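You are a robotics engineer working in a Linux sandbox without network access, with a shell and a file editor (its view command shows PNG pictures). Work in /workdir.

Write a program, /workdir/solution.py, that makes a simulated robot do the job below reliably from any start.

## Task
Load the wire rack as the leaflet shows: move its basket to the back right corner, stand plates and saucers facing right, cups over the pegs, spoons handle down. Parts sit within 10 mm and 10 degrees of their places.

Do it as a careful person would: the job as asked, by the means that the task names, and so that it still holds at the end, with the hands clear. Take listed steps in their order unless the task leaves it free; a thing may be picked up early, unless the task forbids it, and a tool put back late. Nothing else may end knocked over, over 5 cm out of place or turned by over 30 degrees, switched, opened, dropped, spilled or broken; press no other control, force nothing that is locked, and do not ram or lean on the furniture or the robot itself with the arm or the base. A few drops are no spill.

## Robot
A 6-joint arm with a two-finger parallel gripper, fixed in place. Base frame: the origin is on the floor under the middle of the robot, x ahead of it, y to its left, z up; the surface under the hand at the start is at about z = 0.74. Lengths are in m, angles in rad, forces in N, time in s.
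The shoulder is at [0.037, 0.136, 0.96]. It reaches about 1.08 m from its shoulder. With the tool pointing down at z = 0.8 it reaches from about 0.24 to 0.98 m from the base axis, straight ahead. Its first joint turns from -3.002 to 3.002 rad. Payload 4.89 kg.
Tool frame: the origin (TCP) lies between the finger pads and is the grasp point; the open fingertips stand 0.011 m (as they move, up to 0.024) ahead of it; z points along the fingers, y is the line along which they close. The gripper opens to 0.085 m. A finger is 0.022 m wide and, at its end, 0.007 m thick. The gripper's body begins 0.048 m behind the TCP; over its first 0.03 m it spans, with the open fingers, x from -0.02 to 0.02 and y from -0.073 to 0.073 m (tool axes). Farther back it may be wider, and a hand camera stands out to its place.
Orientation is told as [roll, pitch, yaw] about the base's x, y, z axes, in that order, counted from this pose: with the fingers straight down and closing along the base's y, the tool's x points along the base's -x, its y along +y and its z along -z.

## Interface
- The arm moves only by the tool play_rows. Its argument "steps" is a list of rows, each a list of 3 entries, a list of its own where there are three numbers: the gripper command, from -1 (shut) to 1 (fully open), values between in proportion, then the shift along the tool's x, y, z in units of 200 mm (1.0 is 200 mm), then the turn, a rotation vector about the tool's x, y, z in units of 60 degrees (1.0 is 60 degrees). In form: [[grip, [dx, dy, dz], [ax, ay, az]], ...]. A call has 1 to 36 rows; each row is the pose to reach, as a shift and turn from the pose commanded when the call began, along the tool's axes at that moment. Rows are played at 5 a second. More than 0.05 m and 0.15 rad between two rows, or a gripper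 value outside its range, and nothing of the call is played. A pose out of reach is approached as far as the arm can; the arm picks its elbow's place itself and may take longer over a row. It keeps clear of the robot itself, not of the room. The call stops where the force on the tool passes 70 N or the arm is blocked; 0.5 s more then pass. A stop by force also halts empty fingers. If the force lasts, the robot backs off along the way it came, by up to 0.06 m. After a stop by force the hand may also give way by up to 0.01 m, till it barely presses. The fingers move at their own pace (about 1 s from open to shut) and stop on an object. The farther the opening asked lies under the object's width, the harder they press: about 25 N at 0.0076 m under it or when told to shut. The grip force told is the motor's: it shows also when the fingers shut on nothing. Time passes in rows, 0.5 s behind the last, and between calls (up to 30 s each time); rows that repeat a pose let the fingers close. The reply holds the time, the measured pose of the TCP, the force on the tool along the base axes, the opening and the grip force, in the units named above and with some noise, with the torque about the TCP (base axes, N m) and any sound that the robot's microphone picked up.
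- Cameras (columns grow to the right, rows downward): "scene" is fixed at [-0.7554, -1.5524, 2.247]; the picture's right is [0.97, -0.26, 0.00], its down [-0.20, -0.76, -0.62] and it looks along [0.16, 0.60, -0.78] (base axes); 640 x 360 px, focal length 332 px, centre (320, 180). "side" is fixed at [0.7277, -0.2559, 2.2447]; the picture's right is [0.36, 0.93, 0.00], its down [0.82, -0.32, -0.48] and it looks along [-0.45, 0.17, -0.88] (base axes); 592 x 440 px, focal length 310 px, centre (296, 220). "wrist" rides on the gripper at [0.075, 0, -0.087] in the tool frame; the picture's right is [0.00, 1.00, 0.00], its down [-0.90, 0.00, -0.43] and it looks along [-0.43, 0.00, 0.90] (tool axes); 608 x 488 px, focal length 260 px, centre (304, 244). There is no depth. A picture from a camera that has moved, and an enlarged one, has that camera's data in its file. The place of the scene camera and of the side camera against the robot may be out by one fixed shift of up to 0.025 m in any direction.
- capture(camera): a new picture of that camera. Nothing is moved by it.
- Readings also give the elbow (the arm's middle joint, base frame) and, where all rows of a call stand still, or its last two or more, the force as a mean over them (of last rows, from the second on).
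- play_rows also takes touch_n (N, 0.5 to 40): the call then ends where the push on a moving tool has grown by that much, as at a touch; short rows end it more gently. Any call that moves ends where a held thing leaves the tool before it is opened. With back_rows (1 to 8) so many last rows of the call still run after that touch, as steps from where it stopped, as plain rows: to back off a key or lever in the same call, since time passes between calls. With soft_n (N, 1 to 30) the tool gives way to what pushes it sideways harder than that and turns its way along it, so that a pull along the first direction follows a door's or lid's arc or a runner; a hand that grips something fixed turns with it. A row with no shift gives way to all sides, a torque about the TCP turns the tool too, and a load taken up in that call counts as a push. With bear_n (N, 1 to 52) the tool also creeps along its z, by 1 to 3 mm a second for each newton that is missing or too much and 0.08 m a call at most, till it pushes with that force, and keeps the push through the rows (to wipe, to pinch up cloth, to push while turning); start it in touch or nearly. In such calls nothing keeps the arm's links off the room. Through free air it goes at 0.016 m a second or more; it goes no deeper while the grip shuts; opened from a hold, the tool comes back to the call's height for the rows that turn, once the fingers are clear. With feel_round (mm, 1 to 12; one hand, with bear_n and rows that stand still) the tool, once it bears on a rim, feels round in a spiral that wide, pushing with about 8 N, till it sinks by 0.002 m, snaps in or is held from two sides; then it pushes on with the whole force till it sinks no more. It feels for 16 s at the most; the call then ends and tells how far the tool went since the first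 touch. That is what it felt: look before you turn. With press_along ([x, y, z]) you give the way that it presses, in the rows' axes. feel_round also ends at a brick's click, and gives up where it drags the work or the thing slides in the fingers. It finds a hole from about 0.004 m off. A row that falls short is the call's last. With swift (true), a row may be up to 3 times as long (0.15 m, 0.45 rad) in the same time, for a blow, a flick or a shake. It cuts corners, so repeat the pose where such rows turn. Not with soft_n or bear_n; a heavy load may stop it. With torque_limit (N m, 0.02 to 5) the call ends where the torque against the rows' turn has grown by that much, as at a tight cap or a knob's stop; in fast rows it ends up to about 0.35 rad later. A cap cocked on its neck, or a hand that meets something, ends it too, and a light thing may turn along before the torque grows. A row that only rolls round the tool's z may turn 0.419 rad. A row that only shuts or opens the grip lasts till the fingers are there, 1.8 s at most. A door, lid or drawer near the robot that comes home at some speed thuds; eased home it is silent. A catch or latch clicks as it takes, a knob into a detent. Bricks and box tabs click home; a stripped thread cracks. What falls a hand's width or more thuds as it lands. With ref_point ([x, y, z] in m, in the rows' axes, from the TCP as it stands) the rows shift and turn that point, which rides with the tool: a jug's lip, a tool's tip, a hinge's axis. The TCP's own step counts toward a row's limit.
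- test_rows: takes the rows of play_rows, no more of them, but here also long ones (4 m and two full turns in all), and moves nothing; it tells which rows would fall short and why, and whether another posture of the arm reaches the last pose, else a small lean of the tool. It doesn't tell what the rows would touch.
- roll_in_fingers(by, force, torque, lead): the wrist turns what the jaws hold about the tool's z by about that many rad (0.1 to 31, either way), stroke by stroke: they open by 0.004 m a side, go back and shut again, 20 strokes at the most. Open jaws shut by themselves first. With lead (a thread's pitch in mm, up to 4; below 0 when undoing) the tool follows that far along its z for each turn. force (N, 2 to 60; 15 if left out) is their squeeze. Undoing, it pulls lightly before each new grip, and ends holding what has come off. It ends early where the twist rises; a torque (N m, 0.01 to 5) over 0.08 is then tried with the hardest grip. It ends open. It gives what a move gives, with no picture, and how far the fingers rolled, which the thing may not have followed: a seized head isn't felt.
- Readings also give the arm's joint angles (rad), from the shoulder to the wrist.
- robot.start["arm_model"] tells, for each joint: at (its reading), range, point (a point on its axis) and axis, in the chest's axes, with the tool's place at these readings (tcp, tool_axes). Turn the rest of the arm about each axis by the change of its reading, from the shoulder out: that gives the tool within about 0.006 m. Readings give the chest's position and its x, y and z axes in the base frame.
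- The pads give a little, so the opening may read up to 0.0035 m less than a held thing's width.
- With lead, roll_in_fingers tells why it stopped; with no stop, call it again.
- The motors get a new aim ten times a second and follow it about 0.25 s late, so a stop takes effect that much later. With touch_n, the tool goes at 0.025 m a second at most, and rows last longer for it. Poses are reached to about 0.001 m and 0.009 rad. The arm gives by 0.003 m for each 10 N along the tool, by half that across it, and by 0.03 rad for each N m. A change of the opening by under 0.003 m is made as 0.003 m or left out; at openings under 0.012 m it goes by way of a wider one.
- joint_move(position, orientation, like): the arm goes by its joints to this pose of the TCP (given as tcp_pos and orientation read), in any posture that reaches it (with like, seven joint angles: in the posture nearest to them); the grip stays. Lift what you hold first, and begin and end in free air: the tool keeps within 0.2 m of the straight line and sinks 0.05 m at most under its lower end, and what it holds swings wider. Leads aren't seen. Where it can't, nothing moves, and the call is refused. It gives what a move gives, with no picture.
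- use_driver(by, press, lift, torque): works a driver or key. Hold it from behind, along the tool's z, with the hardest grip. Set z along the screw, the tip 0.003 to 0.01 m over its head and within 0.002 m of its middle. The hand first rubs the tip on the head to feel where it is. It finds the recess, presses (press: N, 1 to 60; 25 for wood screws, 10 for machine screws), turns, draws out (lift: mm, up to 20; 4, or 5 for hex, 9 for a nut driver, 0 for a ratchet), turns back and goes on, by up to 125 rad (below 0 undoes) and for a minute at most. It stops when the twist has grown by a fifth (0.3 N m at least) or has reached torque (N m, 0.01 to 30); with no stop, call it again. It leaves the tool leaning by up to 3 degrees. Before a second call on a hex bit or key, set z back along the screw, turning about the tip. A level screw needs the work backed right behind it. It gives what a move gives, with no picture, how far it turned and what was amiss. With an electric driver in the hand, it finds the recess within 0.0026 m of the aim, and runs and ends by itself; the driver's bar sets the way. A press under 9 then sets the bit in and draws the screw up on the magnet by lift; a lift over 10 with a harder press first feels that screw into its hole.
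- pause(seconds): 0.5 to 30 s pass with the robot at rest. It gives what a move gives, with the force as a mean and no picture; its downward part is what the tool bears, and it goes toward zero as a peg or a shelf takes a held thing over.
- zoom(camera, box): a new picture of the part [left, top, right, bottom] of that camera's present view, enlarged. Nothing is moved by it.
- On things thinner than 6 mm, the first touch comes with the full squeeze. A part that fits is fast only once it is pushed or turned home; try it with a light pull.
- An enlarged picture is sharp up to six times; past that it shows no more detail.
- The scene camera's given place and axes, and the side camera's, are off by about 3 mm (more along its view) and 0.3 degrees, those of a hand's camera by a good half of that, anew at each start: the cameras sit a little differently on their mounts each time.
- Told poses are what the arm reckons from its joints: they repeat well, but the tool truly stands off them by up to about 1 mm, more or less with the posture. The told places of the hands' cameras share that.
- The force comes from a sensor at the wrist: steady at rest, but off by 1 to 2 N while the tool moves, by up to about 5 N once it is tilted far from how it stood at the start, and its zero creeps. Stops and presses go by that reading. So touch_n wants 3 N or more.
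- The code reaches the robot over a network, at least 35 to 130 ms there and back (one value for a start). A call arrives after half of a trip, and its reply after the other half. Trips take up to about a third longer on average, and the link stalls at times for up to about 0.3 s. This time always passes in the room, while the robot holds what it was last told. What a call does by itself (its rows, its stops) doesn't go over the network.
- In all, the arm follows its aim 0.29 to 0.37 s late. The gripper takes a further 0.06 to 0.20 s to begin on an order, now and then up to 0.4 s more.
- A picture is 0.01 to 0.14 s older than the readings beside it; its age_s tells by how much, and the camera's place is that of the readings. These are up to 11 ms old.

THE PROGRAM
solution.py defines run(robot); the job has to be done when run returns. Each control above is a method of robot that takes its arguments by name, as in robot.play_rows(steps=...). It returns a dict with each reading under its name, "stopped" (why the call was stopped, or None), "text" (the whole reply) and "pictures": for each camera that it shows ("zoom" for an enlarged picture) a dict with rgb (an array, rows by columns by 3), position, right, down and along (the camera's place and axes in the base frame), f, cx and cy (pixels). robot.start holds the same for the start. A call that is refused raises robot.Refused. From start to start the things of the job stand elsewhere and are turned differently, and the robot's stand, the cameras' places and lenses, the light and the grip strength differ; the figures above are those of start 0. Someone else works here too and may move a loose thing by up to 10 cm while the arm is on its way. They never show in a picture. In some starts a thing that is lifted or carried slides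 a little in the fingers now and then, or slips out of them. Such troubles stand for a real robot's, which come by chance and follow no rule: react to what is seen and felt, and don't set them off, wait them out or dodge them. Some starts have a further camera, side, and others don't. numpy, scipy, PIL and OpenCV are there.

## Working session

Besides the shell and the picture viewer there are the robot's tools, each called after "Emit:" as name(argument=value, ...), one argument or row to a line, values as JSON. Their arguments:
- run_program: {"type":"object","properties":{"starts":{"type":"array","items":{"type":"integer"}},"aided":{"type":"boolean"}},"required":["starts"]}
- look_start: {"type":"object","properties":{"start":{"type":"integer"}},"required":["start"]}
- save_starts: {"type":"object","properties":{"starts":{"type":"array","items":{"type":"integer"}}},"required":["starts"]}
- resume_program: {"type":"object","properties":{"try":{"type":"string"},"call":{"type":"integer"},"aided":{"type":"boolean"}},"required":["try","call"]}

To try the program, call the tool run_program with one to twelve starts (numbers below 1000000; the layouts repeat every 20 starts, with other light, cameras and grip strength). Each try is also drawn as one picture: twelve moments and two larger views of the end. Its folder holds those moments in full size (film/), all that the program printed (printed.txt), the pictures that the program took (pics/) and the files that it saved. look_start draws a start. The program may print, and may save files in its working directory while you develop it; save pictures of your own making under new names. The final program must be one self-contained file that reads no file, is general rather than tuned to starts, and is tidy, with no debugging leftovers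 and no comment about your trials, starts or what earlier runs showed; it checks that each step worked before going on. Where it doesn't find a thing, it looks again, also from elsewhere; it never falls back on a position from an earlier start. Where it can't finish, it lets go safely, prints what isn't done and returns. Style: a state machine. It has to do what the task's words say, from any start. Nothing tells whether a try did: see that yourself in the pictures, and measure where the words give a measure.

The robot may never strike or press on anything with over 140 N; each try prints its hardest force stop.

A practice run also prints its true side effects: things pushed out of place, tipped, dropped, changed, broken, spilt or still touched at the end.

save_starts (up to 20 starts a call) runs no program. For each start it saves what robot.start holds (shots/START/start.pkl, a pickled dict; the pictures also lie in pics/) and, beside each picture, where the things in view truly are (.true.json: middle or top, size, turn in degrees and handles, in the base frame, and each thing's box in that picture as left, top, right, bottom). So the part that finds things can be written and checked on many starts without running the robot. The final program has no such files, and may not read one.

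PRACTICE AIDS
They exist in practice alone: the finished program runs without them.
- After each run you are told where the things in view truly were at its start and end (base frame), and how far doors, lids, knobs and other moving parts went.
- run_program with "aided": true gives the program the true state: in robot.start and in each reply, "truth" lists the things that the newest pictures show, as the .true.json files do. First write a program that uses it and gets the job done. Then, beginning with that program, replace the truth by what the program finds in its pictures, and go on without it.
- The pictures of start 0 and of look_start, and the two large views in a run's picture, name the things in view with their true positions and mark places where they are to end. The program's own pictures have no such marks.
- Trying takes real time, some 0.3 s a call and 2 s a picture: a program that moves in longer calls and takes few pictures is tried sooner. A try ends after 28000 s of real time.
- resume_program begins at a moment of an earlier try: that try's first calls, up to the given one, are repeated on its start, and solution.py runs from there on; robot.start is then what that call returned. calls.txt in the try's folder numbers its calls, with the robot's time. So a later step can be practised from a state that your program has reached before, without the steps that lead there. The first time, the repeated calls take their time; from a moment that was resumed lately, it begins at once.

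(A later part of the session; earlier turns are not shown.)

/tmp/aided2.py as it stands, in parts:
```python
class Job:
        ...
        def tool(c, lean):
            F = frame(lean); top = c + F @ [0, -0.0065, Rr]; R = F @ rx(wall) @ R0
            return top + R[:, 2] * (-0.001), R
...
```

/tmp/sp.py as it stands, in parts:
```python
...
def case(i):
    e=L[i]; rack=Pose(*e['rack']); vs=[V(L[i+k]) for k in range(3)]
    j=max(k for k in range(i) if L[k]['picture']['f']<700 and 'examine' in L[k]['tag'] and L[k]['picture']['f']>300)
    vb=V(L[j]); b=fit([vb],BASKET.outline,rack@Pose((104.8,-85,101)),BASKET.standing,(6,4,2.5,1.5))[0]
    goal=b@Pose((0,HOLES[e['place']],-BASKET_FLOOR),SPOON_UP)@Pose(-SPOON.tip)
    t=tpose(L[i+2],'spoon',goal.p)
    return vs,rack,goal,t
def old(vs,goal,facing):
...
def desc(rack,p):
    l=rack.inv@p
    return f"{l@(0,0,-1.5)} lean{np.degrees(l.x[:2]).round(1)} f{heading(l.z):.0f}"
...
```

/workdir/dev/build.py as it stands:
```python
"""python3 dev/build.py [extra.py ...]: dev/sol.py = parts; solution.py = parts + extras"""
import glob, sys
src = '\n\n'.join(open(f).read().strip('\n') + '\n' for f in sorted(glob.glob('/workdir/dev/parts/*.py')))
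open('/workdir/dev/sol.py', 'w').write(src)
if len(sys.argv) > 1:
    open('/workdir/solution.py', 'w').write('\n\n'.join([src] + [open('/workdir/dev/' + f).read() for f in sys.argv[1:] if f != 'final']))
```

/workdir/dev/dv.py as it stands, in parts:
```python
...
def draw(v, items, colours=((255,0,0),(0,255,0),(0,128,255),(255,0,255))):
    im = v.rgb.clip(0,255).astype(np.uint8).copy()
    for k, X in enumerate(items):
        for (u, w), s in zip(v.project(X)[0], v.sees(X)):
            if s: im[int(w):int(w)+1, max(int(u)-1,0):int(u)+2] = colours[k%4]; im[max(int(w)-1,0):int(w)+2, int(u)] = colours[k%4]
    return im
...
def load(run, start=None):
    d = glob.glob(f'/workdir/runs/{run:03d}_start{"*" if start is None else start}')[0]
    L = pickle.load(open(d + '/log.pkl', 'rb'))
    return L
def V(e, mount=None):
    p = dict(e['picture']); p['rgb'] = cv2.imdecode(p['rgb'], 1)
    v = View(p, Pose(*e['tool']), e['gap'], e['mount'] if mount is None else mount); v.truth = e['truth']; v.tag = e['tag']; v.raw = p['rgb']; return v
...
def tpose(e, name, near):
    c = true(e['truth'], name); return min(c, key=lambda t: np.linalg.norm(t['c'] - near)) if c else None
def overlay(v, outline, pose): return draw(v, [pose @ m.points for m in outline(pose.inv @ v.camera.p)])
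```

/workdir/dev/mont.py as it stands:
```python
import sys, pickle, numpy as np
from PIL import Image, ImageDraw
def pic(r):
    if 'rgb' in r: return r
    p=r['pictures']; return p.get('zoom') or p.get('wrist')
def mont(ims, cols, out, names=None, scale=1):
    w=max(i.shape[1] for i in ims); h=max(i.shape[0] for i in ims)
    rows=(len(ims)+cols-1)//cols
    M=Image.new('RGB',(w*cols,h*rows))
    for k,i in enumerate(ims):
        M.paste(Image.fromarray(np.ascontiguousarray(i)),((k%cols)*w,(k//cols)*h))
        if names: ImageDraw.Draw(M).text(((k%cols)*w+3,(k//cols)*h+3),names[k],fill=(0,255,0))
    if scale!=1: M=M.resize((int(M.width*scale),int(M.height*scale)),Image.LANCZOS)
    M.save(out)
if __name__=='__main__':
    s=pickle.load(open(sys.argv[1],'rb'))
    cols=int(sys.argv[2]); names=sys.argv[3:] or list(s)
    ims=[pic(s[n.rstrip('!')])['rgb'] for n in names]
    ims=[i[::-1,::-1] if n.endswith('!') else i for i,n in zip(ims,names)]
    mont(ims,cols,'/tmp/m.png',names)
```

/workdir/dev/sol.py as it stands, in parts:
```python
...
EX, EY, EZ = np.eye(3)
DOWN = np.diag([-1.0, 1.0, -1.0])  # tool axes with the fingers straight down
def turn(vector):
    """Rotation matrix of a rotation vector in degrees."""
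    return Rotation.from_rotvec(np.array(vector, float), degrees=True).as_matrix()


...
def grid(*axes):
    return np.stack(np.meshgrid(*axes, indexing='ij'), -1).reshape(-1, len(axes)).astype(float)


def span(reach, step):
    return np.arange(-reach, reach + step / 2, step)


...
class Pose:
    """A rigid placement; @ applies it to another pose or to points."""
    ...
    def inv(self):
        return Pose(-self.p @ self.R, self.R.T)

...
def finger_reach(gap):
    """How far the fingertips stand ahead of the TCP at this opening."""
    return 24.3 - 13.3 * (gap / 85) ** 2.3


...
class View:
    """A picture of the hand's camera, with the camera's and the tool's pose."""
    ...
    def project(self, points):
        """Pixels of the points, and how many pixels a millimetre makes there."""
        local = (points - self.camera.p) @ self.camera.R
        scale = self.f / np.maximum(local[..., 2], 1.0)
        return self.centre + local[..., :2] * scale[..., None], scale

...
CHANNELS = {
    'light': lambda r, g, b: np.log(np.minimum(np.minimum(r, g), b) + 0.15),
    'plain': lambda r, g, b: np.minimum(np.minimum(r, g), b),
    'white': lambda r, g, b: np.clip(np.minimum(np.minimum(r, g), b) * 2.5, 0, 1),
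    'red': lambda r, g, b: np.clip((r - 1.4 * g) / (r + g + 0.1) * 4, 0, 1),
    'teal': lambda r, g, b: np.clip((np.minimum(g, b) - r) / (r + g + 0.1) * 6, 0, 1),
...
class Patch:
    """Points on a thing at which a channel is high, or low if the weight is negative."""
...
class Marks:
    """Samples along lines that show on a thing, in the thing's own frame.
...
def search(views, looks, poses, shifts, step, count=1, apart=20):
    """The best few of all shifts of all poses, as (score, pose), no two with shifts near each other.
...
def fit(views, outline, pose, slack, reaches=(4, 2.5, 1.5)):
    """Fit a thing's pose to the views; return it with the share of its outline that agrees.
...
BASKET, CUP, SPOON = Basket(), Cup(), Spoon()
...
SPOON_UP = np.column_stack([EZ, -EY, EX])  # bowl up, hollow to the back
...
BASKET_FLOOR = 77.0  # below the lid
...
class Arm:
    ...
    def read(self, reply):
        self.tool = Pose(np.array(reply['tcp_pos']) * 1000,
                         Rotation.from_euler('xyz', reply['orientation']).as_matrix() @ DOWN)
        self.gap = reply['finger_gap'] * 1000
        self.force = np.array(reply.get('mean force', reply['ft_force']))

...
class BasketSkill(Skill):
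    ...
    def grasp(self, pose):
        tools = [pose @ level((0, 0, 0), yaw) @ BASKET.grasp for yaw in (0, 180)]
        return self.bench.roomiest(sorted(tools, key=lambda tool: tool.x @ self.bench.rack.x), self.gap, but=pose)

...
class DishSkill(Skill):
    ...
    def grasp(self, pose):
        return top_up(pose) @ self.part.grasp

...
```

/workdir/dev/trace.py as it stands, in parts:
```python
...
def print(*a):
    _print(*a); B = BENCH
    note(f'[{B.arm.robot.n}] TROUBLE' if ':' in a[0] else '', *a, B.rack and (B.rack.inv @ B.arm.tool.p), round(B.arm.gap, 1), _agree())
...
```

View /tmp/m.png

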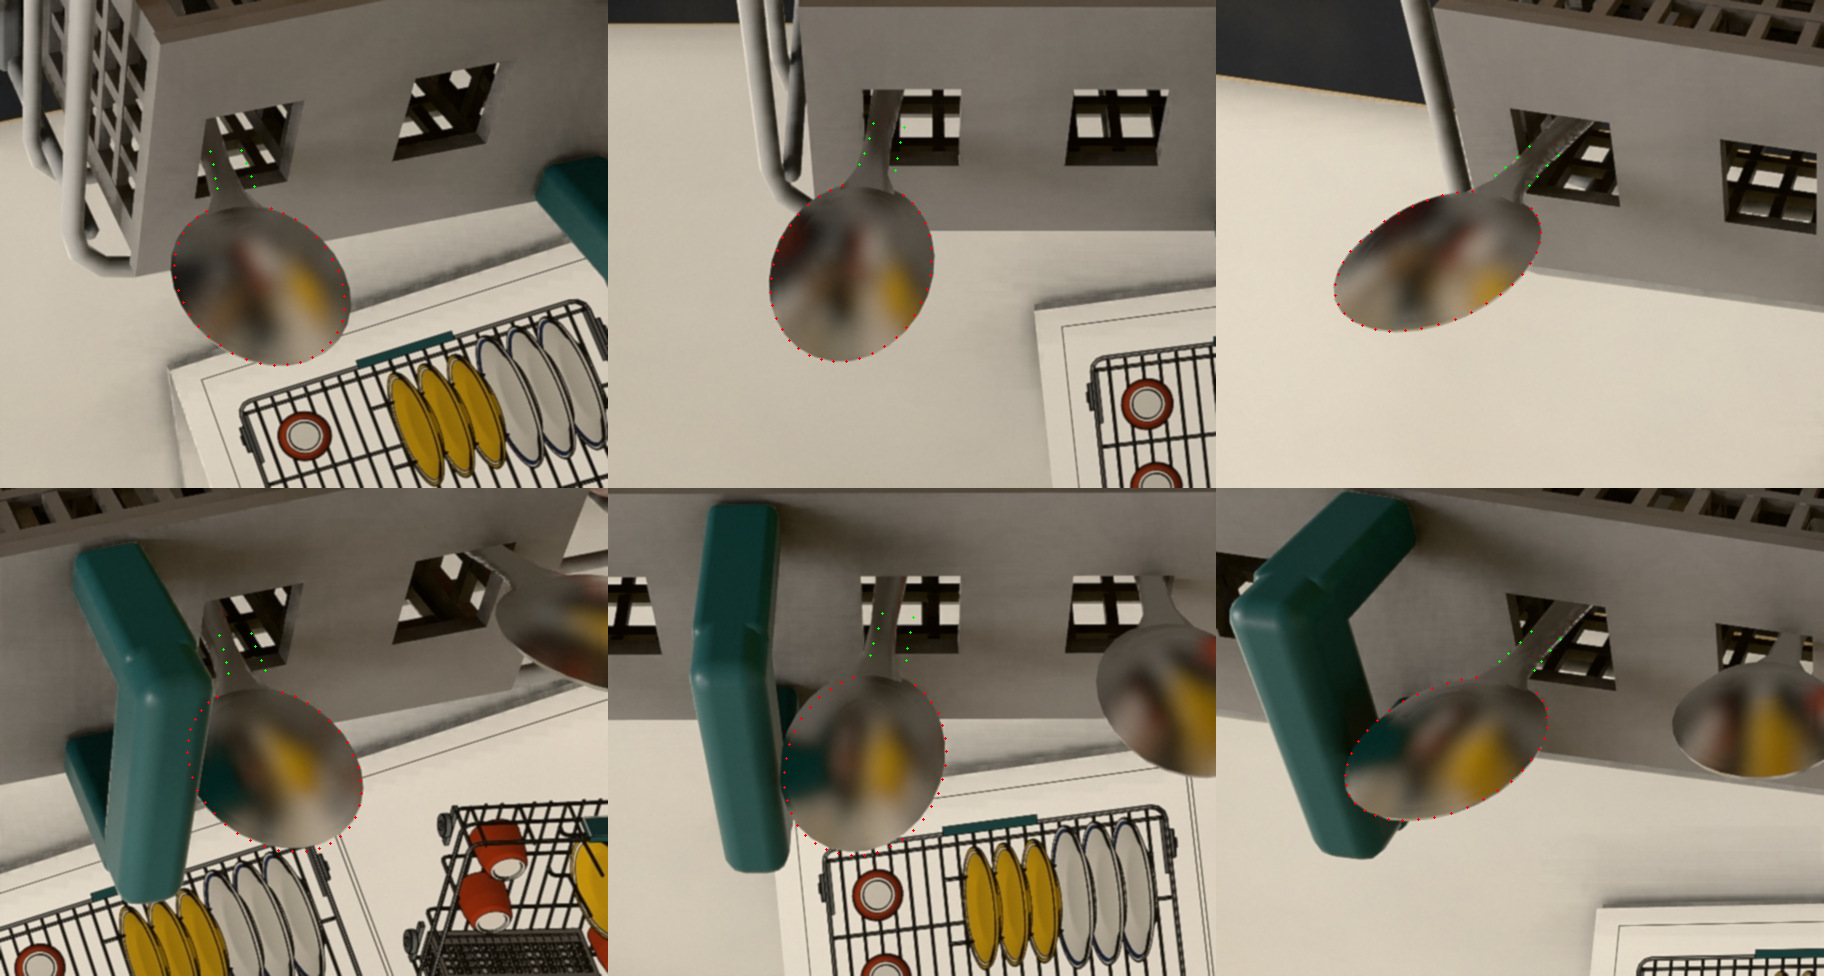

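```bash
cd /workdir && cat > /tmp/sp2.py <<'EOF'
exec(open('/tmp/sp.py').read().split("if __name__")[0])
import sol
CHANNELS['busy']=lambda r,g,b: np.tanh(6*np.hypot(*np.gradient(CHANNELS['light'](r,g,b))))
_sees=View.sees
def sees(self,points):
    seen=_sees(self,points)
    w=getattr(self,'window',None)
    if w:
        a,eye=w.inv@points, w.inv@self.camera.p
        crossing=a+(eye-a)*(a[...,2:]/(a[...,2:]-eye[2]))
        seen&=(a[...,2]>0)|(abs(crossing).max(-1)<8.2)
    return seen
View.sees=sees
idx=[21,26,31,38,43,48,53,58,63,68,73,80,85,90,95,102,107,112,117,122,125,130,135,138,141]
facing={21:180,38:180,80:180,102:180}
C={}
for i in idx:
    vs,rack,goal,t=case(i)
    fits=old(vs,goal,facing.get(i,0))
    C[i]=(vs,rack,goal,t,fits)
pickle.dump({i:([(p.p,p.R,a) for p,a in c[4]]) for i,c in C.items()},open('/tmp/oldfits.pkl','wb'))
for i,(vs,rack,goal,t,fits) in C.items():
    p,a=max(fits,key=lambda x:x[1])
    print(i,desc(rack,p),round(a,2),'err',rack.R.T@(p@(0,0,-1.5)-t['c']),t['yaw'],t['tilt'])
EOF
time python3 /tmp/sp2.py
```

```text
21 [111.2 -16.7  88.3] lean[10.8 -2.1] f-173 0.89 err [-1.6  1.9  0.5] -13.0 80
26 [ 94.6 -17.7  89.2] lean[-4.8  0.3] f-0 0.87 err [-3.   1.1  0.4] 179.0 84
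31 [104.  -14.2  89.7] lean[0.6 4.1] f2 0.87 err [-1.6  1.5  0.9] 93.0 90
38 [ 110.2 -148.7   88.1] lean[10.2 -4.3] f180 0.91 err [-1.9  2.   0.3] -24.0 80
43 [  94.1 -149.8   89.2] lean[-4.4  1.1] f-0 0.89 err [-2.3  0.9  0.4] 179.0 84
48 [ 100.3 -153.8   89.6] lean[ 1.2 -8.2] f-2 0.89 err [-2.   4.1  0.8] -96.0 89
53 [  94.  -155.7   89. ] lean[-4.8  0. ] f0 0.91 err [-2.3  0.1  0.2] -165.0 84
58 [ 101.8 -152.9   89.3] lean[  1.2 -10.2] f-2 0.92 err [-1.8  3.8  0.5] -95.0 89
63 [  94.3 -156.2   89.2] lean[-4.7 -0.1] f-0 0.89 err [-2.1  1.7  0.4] 180.0 84
68 [  94.4 -154.4   89.3] lean[-4.7 -5.7] f-1 0.89 err [-2.   3.1  0.5] -143.0 84
73 [ 102.2 -153.6   89.7] lean[ 0.7 -0.2] f0 0.93 err [-2.3  2.3  0.9] 164.0 90
80 [110.6 -56.5  87.7] lean[ 10.7 -10.4] f179 0.87 err [-1.8  1.3  0.9] -44.0 79
85 [101.1 -57.9  90.6] lean[ 1.4 -8.7] f-2 0.8 err [-3.6  4.9  1.8] -96.0 89
90 [ 95.7 -62.3  89.1] lean[-5.6 -0.5] f2 0.8 err [-1.   2.6  0.3] -180.0 84
95 [101.8 -61.8  89.9] lean[-1.1 -4.3] f2 0.84 err [-1.   1.8  1.1] -102.0 89
102 [ 110.4 -113.5   87.4] lean[10.6 10.6] f-172 0.92 err [-1.4  1.1  0.6] 45.0 78
107 [ 101.6 -109.5   89.9] lean[1.7 6.7] f2 0.88 err [-2.9  0.3  1.1] 92.0 90
112 [ 106.7 -106.7   89.8] lean[ 6.9 -1. ] f0 0.88 err [-3.   3.1  1. ] 1.0 95
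117 [ 102.4 -108.9   90.2] lean[0.7 6. ] f2 0.92 err [-2.1  1.   1.4] 94.0 90
122 [ 96.4 -14.   88.2] lean[-8.9  3.1] f1 0.85 err [-1.4  2.   0.4] 163.0 80
125 [ 96.5 -14.6  88.4] lean[-9.   3.6] f2 0.86 err [-1.3  1.4  0.6] 163.0 80
130 [100.6 -14.1  90.1] lean[0.8 4.4] f2 0.93 err [-3.2  0.8  1.3] 101.0 89
135 [ 101.4 -153.4   89.9] lean[1.6 0.6] f1 0.92 err [-3.1  1.5  1.1] -180.0 90
138 [ 94.7 -59.7  89.6] lean[-5.5 -5.6] f-1 0.85 err [-1.9  3.2  0.8] -146.0 84
141 [ 102.5 -109.1   90.1] lean[0.8 6.2] f2 0.89 err [-2.1  0.8  1.3] 94.0 90
real	0m35.331s
user	0m35.134s
sys	0m0.376s
```

```bash
cd /workdir && cat > /tmp/sp3.py <<'EOF'
src=open('/tmp/sp2.py').read().split("C={}")[0]
exec(src)
OF=pickle.load(open('/tmp/oldfits.pkl','rb'))
along=np.arange(-14,24,2.0)
half=np.interp(along,[-62,-44,-28,-12,0,14,24],[5.2,4.9,4.3,3.5,3.1,2.8,3.3])-float(os.environ.get('DH',0.2))
neck=np.concatenate([np.column_stack([along,s*half,0*along]) for s in (1,-1)])
W=float(os.environ.get('W',1)); LE=float(os.environ.get('LE',0.15))
items=[Marks('light',neck,np.tile(EX,(len(neck),1)),signed=False,least=LE), Patch('busy',np.concatenate([neck*[1,0.5,1],neck[:len(along)]*[1,0,1]]),-W)]
out=[]; ims=[]
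for i in idx:
    vs,rack,goal,t=case(i)
    p,R,a=max(OF[i],key=lambda x:x[2]); p=Pose(p,R)
    hole=goal@Pose(SPOON.tip+EX*BASKET_FLOOR,SPOON_UP.T)
    for v in vs: v.window=hole
    bowl=p@SPOON.bowl
    poses=[p@Pose(SPOON.bowl,turn((0,a,b)))@Pose(-SPOON.bowl) for a,b in grid(span(4,0.5),span(6,0.5))]
    poses=[q for q in poses if np.all(abs(hole.inv@(q@(SPOON.tip+EX*BASKET_FLOOR)))[:2]<(9,7.5))]
    s,q=search(vs,lambda eye:items,poses,np.zeros((1,3)),0)[0]
    err=rack.R.T@(q@(0,0,-1.5)-t['c']); out.append(err)
    print(i,desc(rack,q),round(s,2),'err',err,t['yaw'],t['tilt'],'lid',hole.inv@(q@(SPOON.tip+EX*BASKET_FLOOR)))
    if i in (58,85,138): ims+=[draw(v,[q@neck,q@SPOON.edge]) for v in vs]
print(np.mean(out,0),np.std(out,0)*10)
mont(ims,3,'/tmp/m.png')
EOF
time python3 /tmp/sp3.py
```

```text
21 [110.8 -16.7  88.4] lean[11.3 -2.1] f-173 0.67 err [-2.   1.8  0.6] -13.0 80 lid [ 6.6  1.4 -2.2]
26 [ 96.2 -17.7  89.3] lean[-6.8  0.3] f-0 0.52 err [-1.4  1.1  0.5] 179.0 84 lid [-8.7  1.1 -1.2]
31 [105.2 -14.2  89.6] lean[-0.9  4.1] f2 0.63 err [-0.4  1.6  0.8] 93.0 90 lid [ 1.5  5.4 -1. ]
38 [ 109.8 -148.7   88.2] lean[10.7 -4.3] f180 0.61 err [-2.3  2.   0.4] -24.0 80 lid [ 6.2  1.5 -2.3]
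43 [  96.5 -149.    89.2] lean[-7.4  0.1] f-0 0.49 err [0.1 1.7 0.4] 179.0 84 lid [-7.8  2.  -1.2]
48 [ 102.6 -155.5   89.3] lean[-1.8 -6.2] f-2 0.58 err [0.3 2.4 0.5] -96.0 89 lid [-0.7 -5.8 -1.4]
53 [  95.6 -154.5   89.1] lean[-6.8 -1.5] f0 0.49 err [-0.7  1.3  0.3] -165.0 84 lid [-8.8 -3.9 -1.4]
58 [ 104.1 -155.4   88.8] lean[-1.7 -7.1] f-3 0.63 err [ 0.5  1.4 -0. ] -95.0 89 lid [ 0.5 -6.  -1.8]
63 [  96.3 -156.2   89.3] lean[-7.2 -0.1] f-0 0.49 err [-0.1  1.7  0.5] 180.0 84 lid [-8.3 -5.3 -1.4]
68 [  96.8 -156.1   89.3] lean[-7.6 -3.7] f-2 0.37 err [0.3 1.5 0.5] -143.0 84 lid [-7.8 -6.1 -1.4]
73 [ 103.4 -154.    89.7] lean[-0.8  0.3] f0 0.66 err [-1.1  1.9  0.9] 164.0 90 lid [-0.1 -3.1 -0.9]
80 [110.2 -56.5  87.7] lean[ 11.2 -10.4] f179 0.66 err [-2.2  1.4  0.9] -44.0 79 lid [ 6.  -1.5 -3. ]
85 [104.1 -61.2  90. ] lean[-2.5 -4.6] f-2 0.59 err [-0.5  1.6  1.2] -96.0 89 lid [-0.  -5.2 -0.6]
90 [ 96.6 -63.   89.2] lean[-6.7  0.5] f2 0.47 err [-0.2  1.9  0.4] -180.0 84 lid [-8.4 -5.9 -1.4]
95 [102.3 -62.2  89.9] lean[-1.6 -3.8] f2 0.62 err [-0.5  1.4  1.1] -102.0 89 lid [-1.4 -6.  -0.8]
102 [ 110.8 -113.5   87.3] lean[10.1 10.5] f-172 0.61 err [-1.   1.2  0.5] 45.0 78 lid [ 6.4  1.3 -3.4]
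107 [ 103.9 -107.8   89.6] lean[-1.3  4.6] f2 0.67 err [-0.6  1.9  0.8] 92.0 90 lid [ 0.3  6.1 -1.1]
112 [ 108.7 -107.5   89.5] lean[ 4.4 -0. ] f0 0.58 err [-1.   2.3  0.7] 1.0 95 lid [ 5.8  4.5 -1.3]
117 [ 104. -108.   90.] lean[-1.3  5. ] f2 0.65 err [-0.5  1.9  1.2] 94.0 90 lid [ 0.2  4.9 -0.6]
122 [ 98.4 -13.9  88.4] lean[-11.4   3. ] f1 0.45 err [0.6 2.  0.6] 163.0 80 lid [-7.3  4.7 -2.2]
125 [ 97.3 -14.1  88.4] lean[-10.    3.1] f2 0.4 err [-0.5  1.8  0.6] 163.0 80 lid [-8.2  4.6 -2.2]
130 [102.2 -12.8  90. ] lean[-1.1  2.9] f2 0.6 err [-1.6  2.   1.2] 101.0 89 lid [-1.5  5.7 -0.7]
135 [ 104.2 -152.9   89.7] lean[-1.9  0. ] f1 0.63 err [-0.3  2.   0.9] -180.0 90 lid [ 0.2 -3.1 -0.9]
138 [ 97.1 -61.   89.6] lean[-8.5 -4. ] f-1 0.48 err [0.5 1.9 0.8] -146.0 84 lid [-8.1 -5.9 -1. ]
141 [ 104.5 -107.9   89.8] lean[-1.7  4.6] f2 0.64 err [-0.1  2.   1. ] 94.0 90 lid [ 0.5  4.9 -0.8]
[-0.6  1.7  0.7] [8.2 3.3 3.1]
real	0m11.078s
user	0m11.121s
sys	0m0.150s
```

View /tmp/m.png

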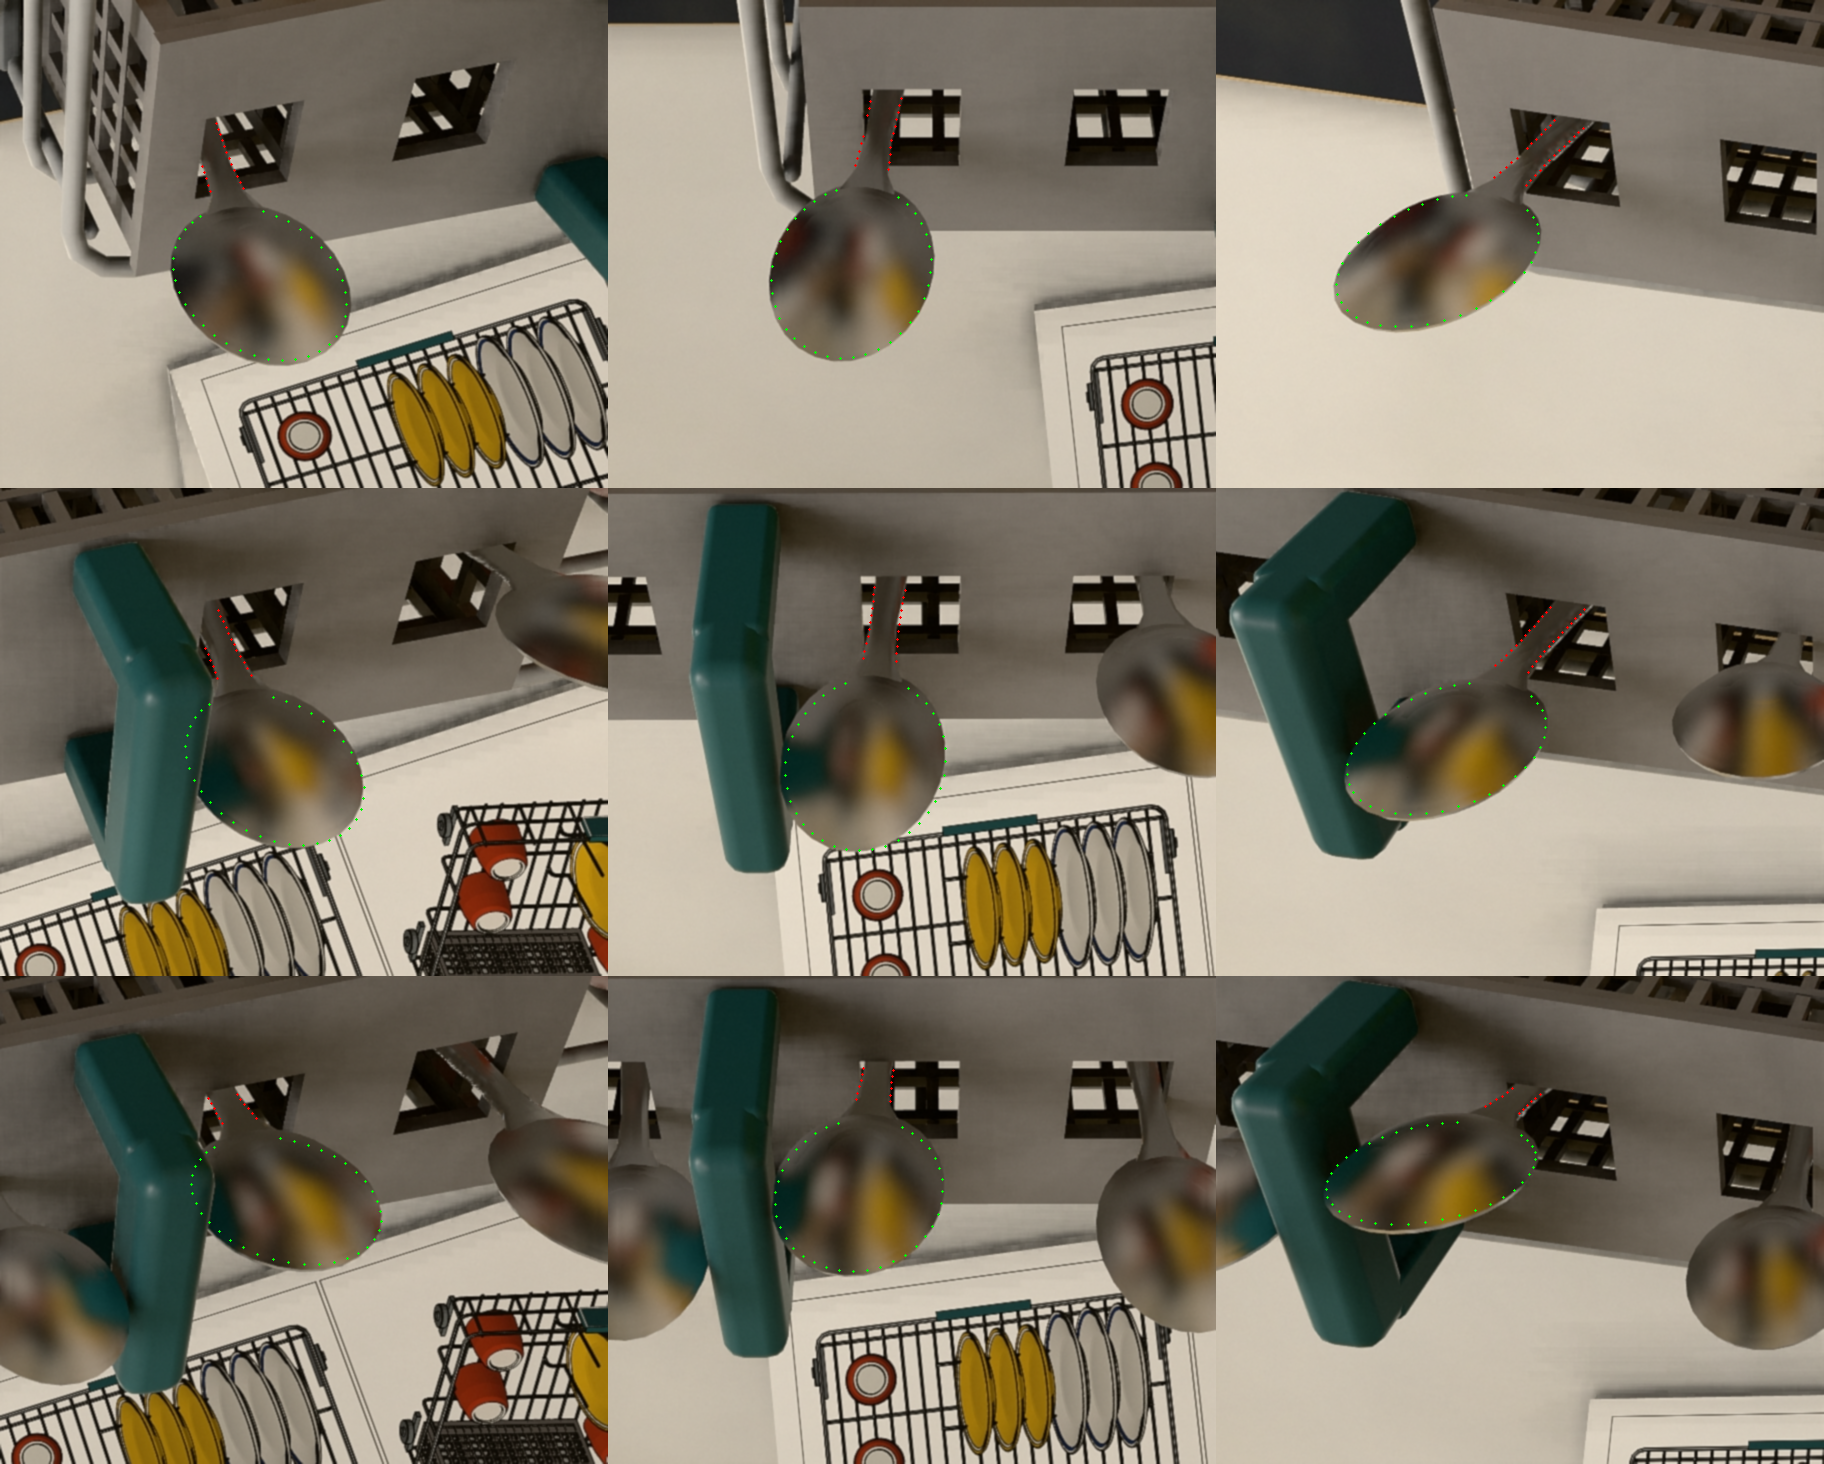

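```bash
cd /workdir && cat > /tmp/c.py <<'EOF'
exec(open('/workdir/dev/dv.py').read())
L=load(18)
ims=[]
for i,e in enumerate(L[:20]):
    print(i,e['n'],e['tag'],round(e['picture']['f']),e['gap'])
for i,e in enumerate(L[:20]):
    if 'in_hand' in e['tag'] and 'sight' in e['tag']:
        v=V(e); t=tpose(e,'cup',v.tool.p); p=Pose(t['c']-EZ*30+(-1,1.5,1),v.tool.R@DOWN)
        print(i, v.tool.inv@p.p)
        a=search([v],CUP.outline,[v.tool@CUP.grasp.inv],grid(span(6, 1.5), span(1.5, 1.5), np.arange(-3, 20, 1.5))@v.tool.R.T,1.5,4,3)
        for s,q in a:
            q2,ag=fit([v],CUP.outline,q,CUP.held,(4,3,2,1.5))
            print('  ',round(s,2),v.tool.inv@q.p,v.tool.inv@q2.p,round(ag,2))
        ims+=[v.raw,overlay(v,CUP.outline,p),overlay(v,CUP.outline,a[0][1])]
mont(ims,3,'/tmp/m.png')
EOF
python3 /tmp/c.py
```

```text
0 2 _vo2/__init__/__init__/__init__ 260 62.0
1 4 _vo2/find/find 260 62.0
2 6 _vo2/find/find 260 62.0
3 9 _vo2/sight/seen/pick 858 70.0
4 13 _vo2/sight/seen/close 614 70.0
5 17 _vo2/sight/in_hand/g 618 51.2
6 18 _vo2/follow_rack/g/in_hand 260 51.2
7 24 _vo2/sight/in_hand/g 674 51.2
8 25 _vo2/follow_rack/g/in_hand 260 51.2
9 39 _vo2/find/find 260 70.4
10 41 _vo2/find/find 260 70.4
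11 44 _vo2/sight/seen/pick 850 70.4
12 48 _vo2/sight/seen/close 618 70.4
13 52 _vo2/sight/in_hand/g 621 51.2
14 53 _vo2/follow_rack/g/in_hand 260 51.2
15 66 _vo2/examine/examine 957 62.8
16 68 _vo2/examine/examine 1052 62.8
17 70 _vo2/examine/examine 507 62.8
18 71 _vo2/follow_rack/g/examine 260 62.8
19 73 _vo2/find/find 560 62.8
5 [-0.8  0.5 43.6]
   1.35 [-6.  -1.5 50. ] [-6.1 -1.3 51.5] 0.67
   1.29 [-3.   0.  45.5] [-2.3  0.4 44.6] 0.78
   1.14 [-4.5  1.5 48.5] [-3.2  1.1 47. ] 0.72
   0.98 [-6.  0. 53.] [-4.8 -0.  50.9] 0.62
7 [-0.6  0.2 43.6]
   1.26 [-1.5  1.5 44. ] [-1.6  1.  43.6] 0.78
   1.26 [-6.  -1.5 50. ] [-6.3 -1.4 51.5] 0.67
   1.19 [-3. -0. 47.] [-2.7  0.5 45.5] 0.75
   0.97 [ 0.   1.5 41. ] [-1.   1.1 41.5] 0.73
13 [-1.2  0.9 44.2]
   1.31 [-3.   1.5 45.5] [-2.5  1.2 44.9] 0.78
   1.3 [-4.5  1.5 48.5] [-3.6  1.3 47. ] 0.69
   1.2 [-6.  -1.5 51.5] [-6.5 -1.3 51.8] 0.45
   1.06 [ 0.   1.5 41. ] [-1.   1.3 42. ] 0.68
```

View /tmp/m.png

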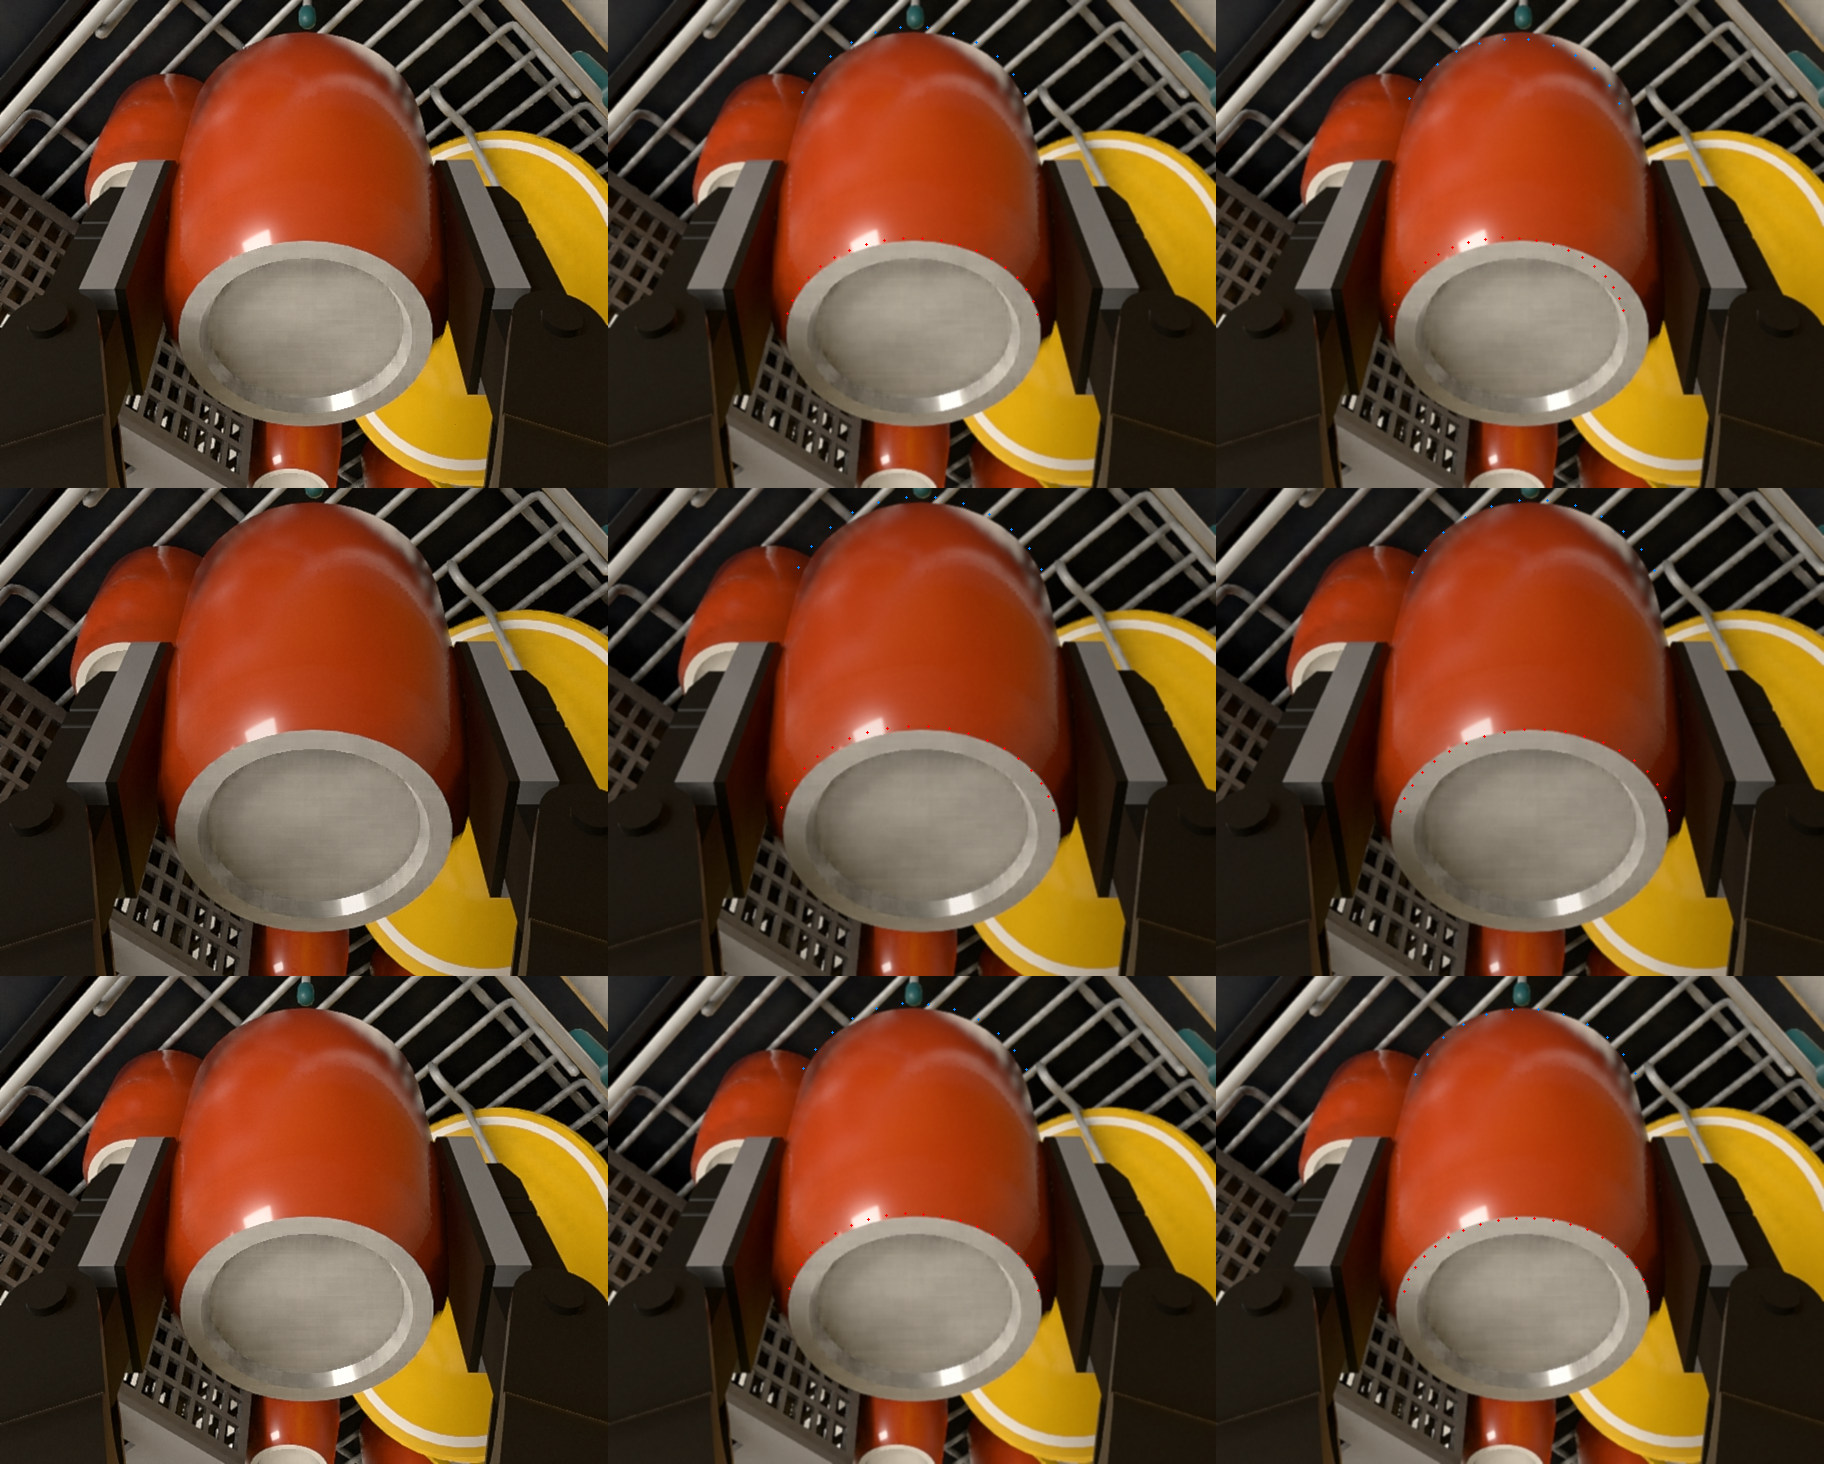

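```bash
cd /workdir && cat > /tmp/c.py <<'EOF'
exec(open('/workdir/dev/dv.py').read())
def sees(self, points):
    pixels = self.project(points)[0]
    seen = np.all((pixels > 3) & (pixels < self.size - 3), -1)
    eye = self.tool.inv @ self.camera.p
    ray = self.tool.inv @ points - eye
    for face in (12.0, -12.0):
        share = (face - eye[0]) / np.minimum(ray[..., 0], -1e-6)
        y = abs(eye[1] + share * ray[..., 1]) - self.gap / 2
        z = eye[2] + share * ray[..., 2] - finger_reach(self.gap)
        seen &= ~((share < 1) & (z < 2) & ((y > -2) | (z < -68)) & (y < 16 - 0.7 * z))
    return seen
L=load(18); L2=load(16,11)
ims=[]; gaps=[]
for e in L+L2:
    if e['picture']['f']<300 and all(abs(e['gap']-g)>6 for g in gaps):
        gaps.append(e['gap']); v=V(e)
        px=grid(np.arange(4,608,8),np.arange(4,488,8))
        pts=v.camera@(np.column_stack([(px-v.centre)/v.f,np.ones(len(px))])*300)
        im=v.raw.copy()
        for (u,w),s,s0 in zip(px.astype(int),sees(v,pts),v.sees(pts)):
            if not s: im[w-1:w+1,u-1:u+1]=(255,0,0)
            elif not s0: im[w-1:w+1,u-1:u+1]=(0,255,0)
        ims.append(im)
print(gaps)
mont(ims,3,'/tmp/m.png')
EOF
python3 /tmp/c.py
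```

```text
[62.0, 51.2, 70.4, 12.8, 32.0, 85.2, 4.0, 22.0]
```

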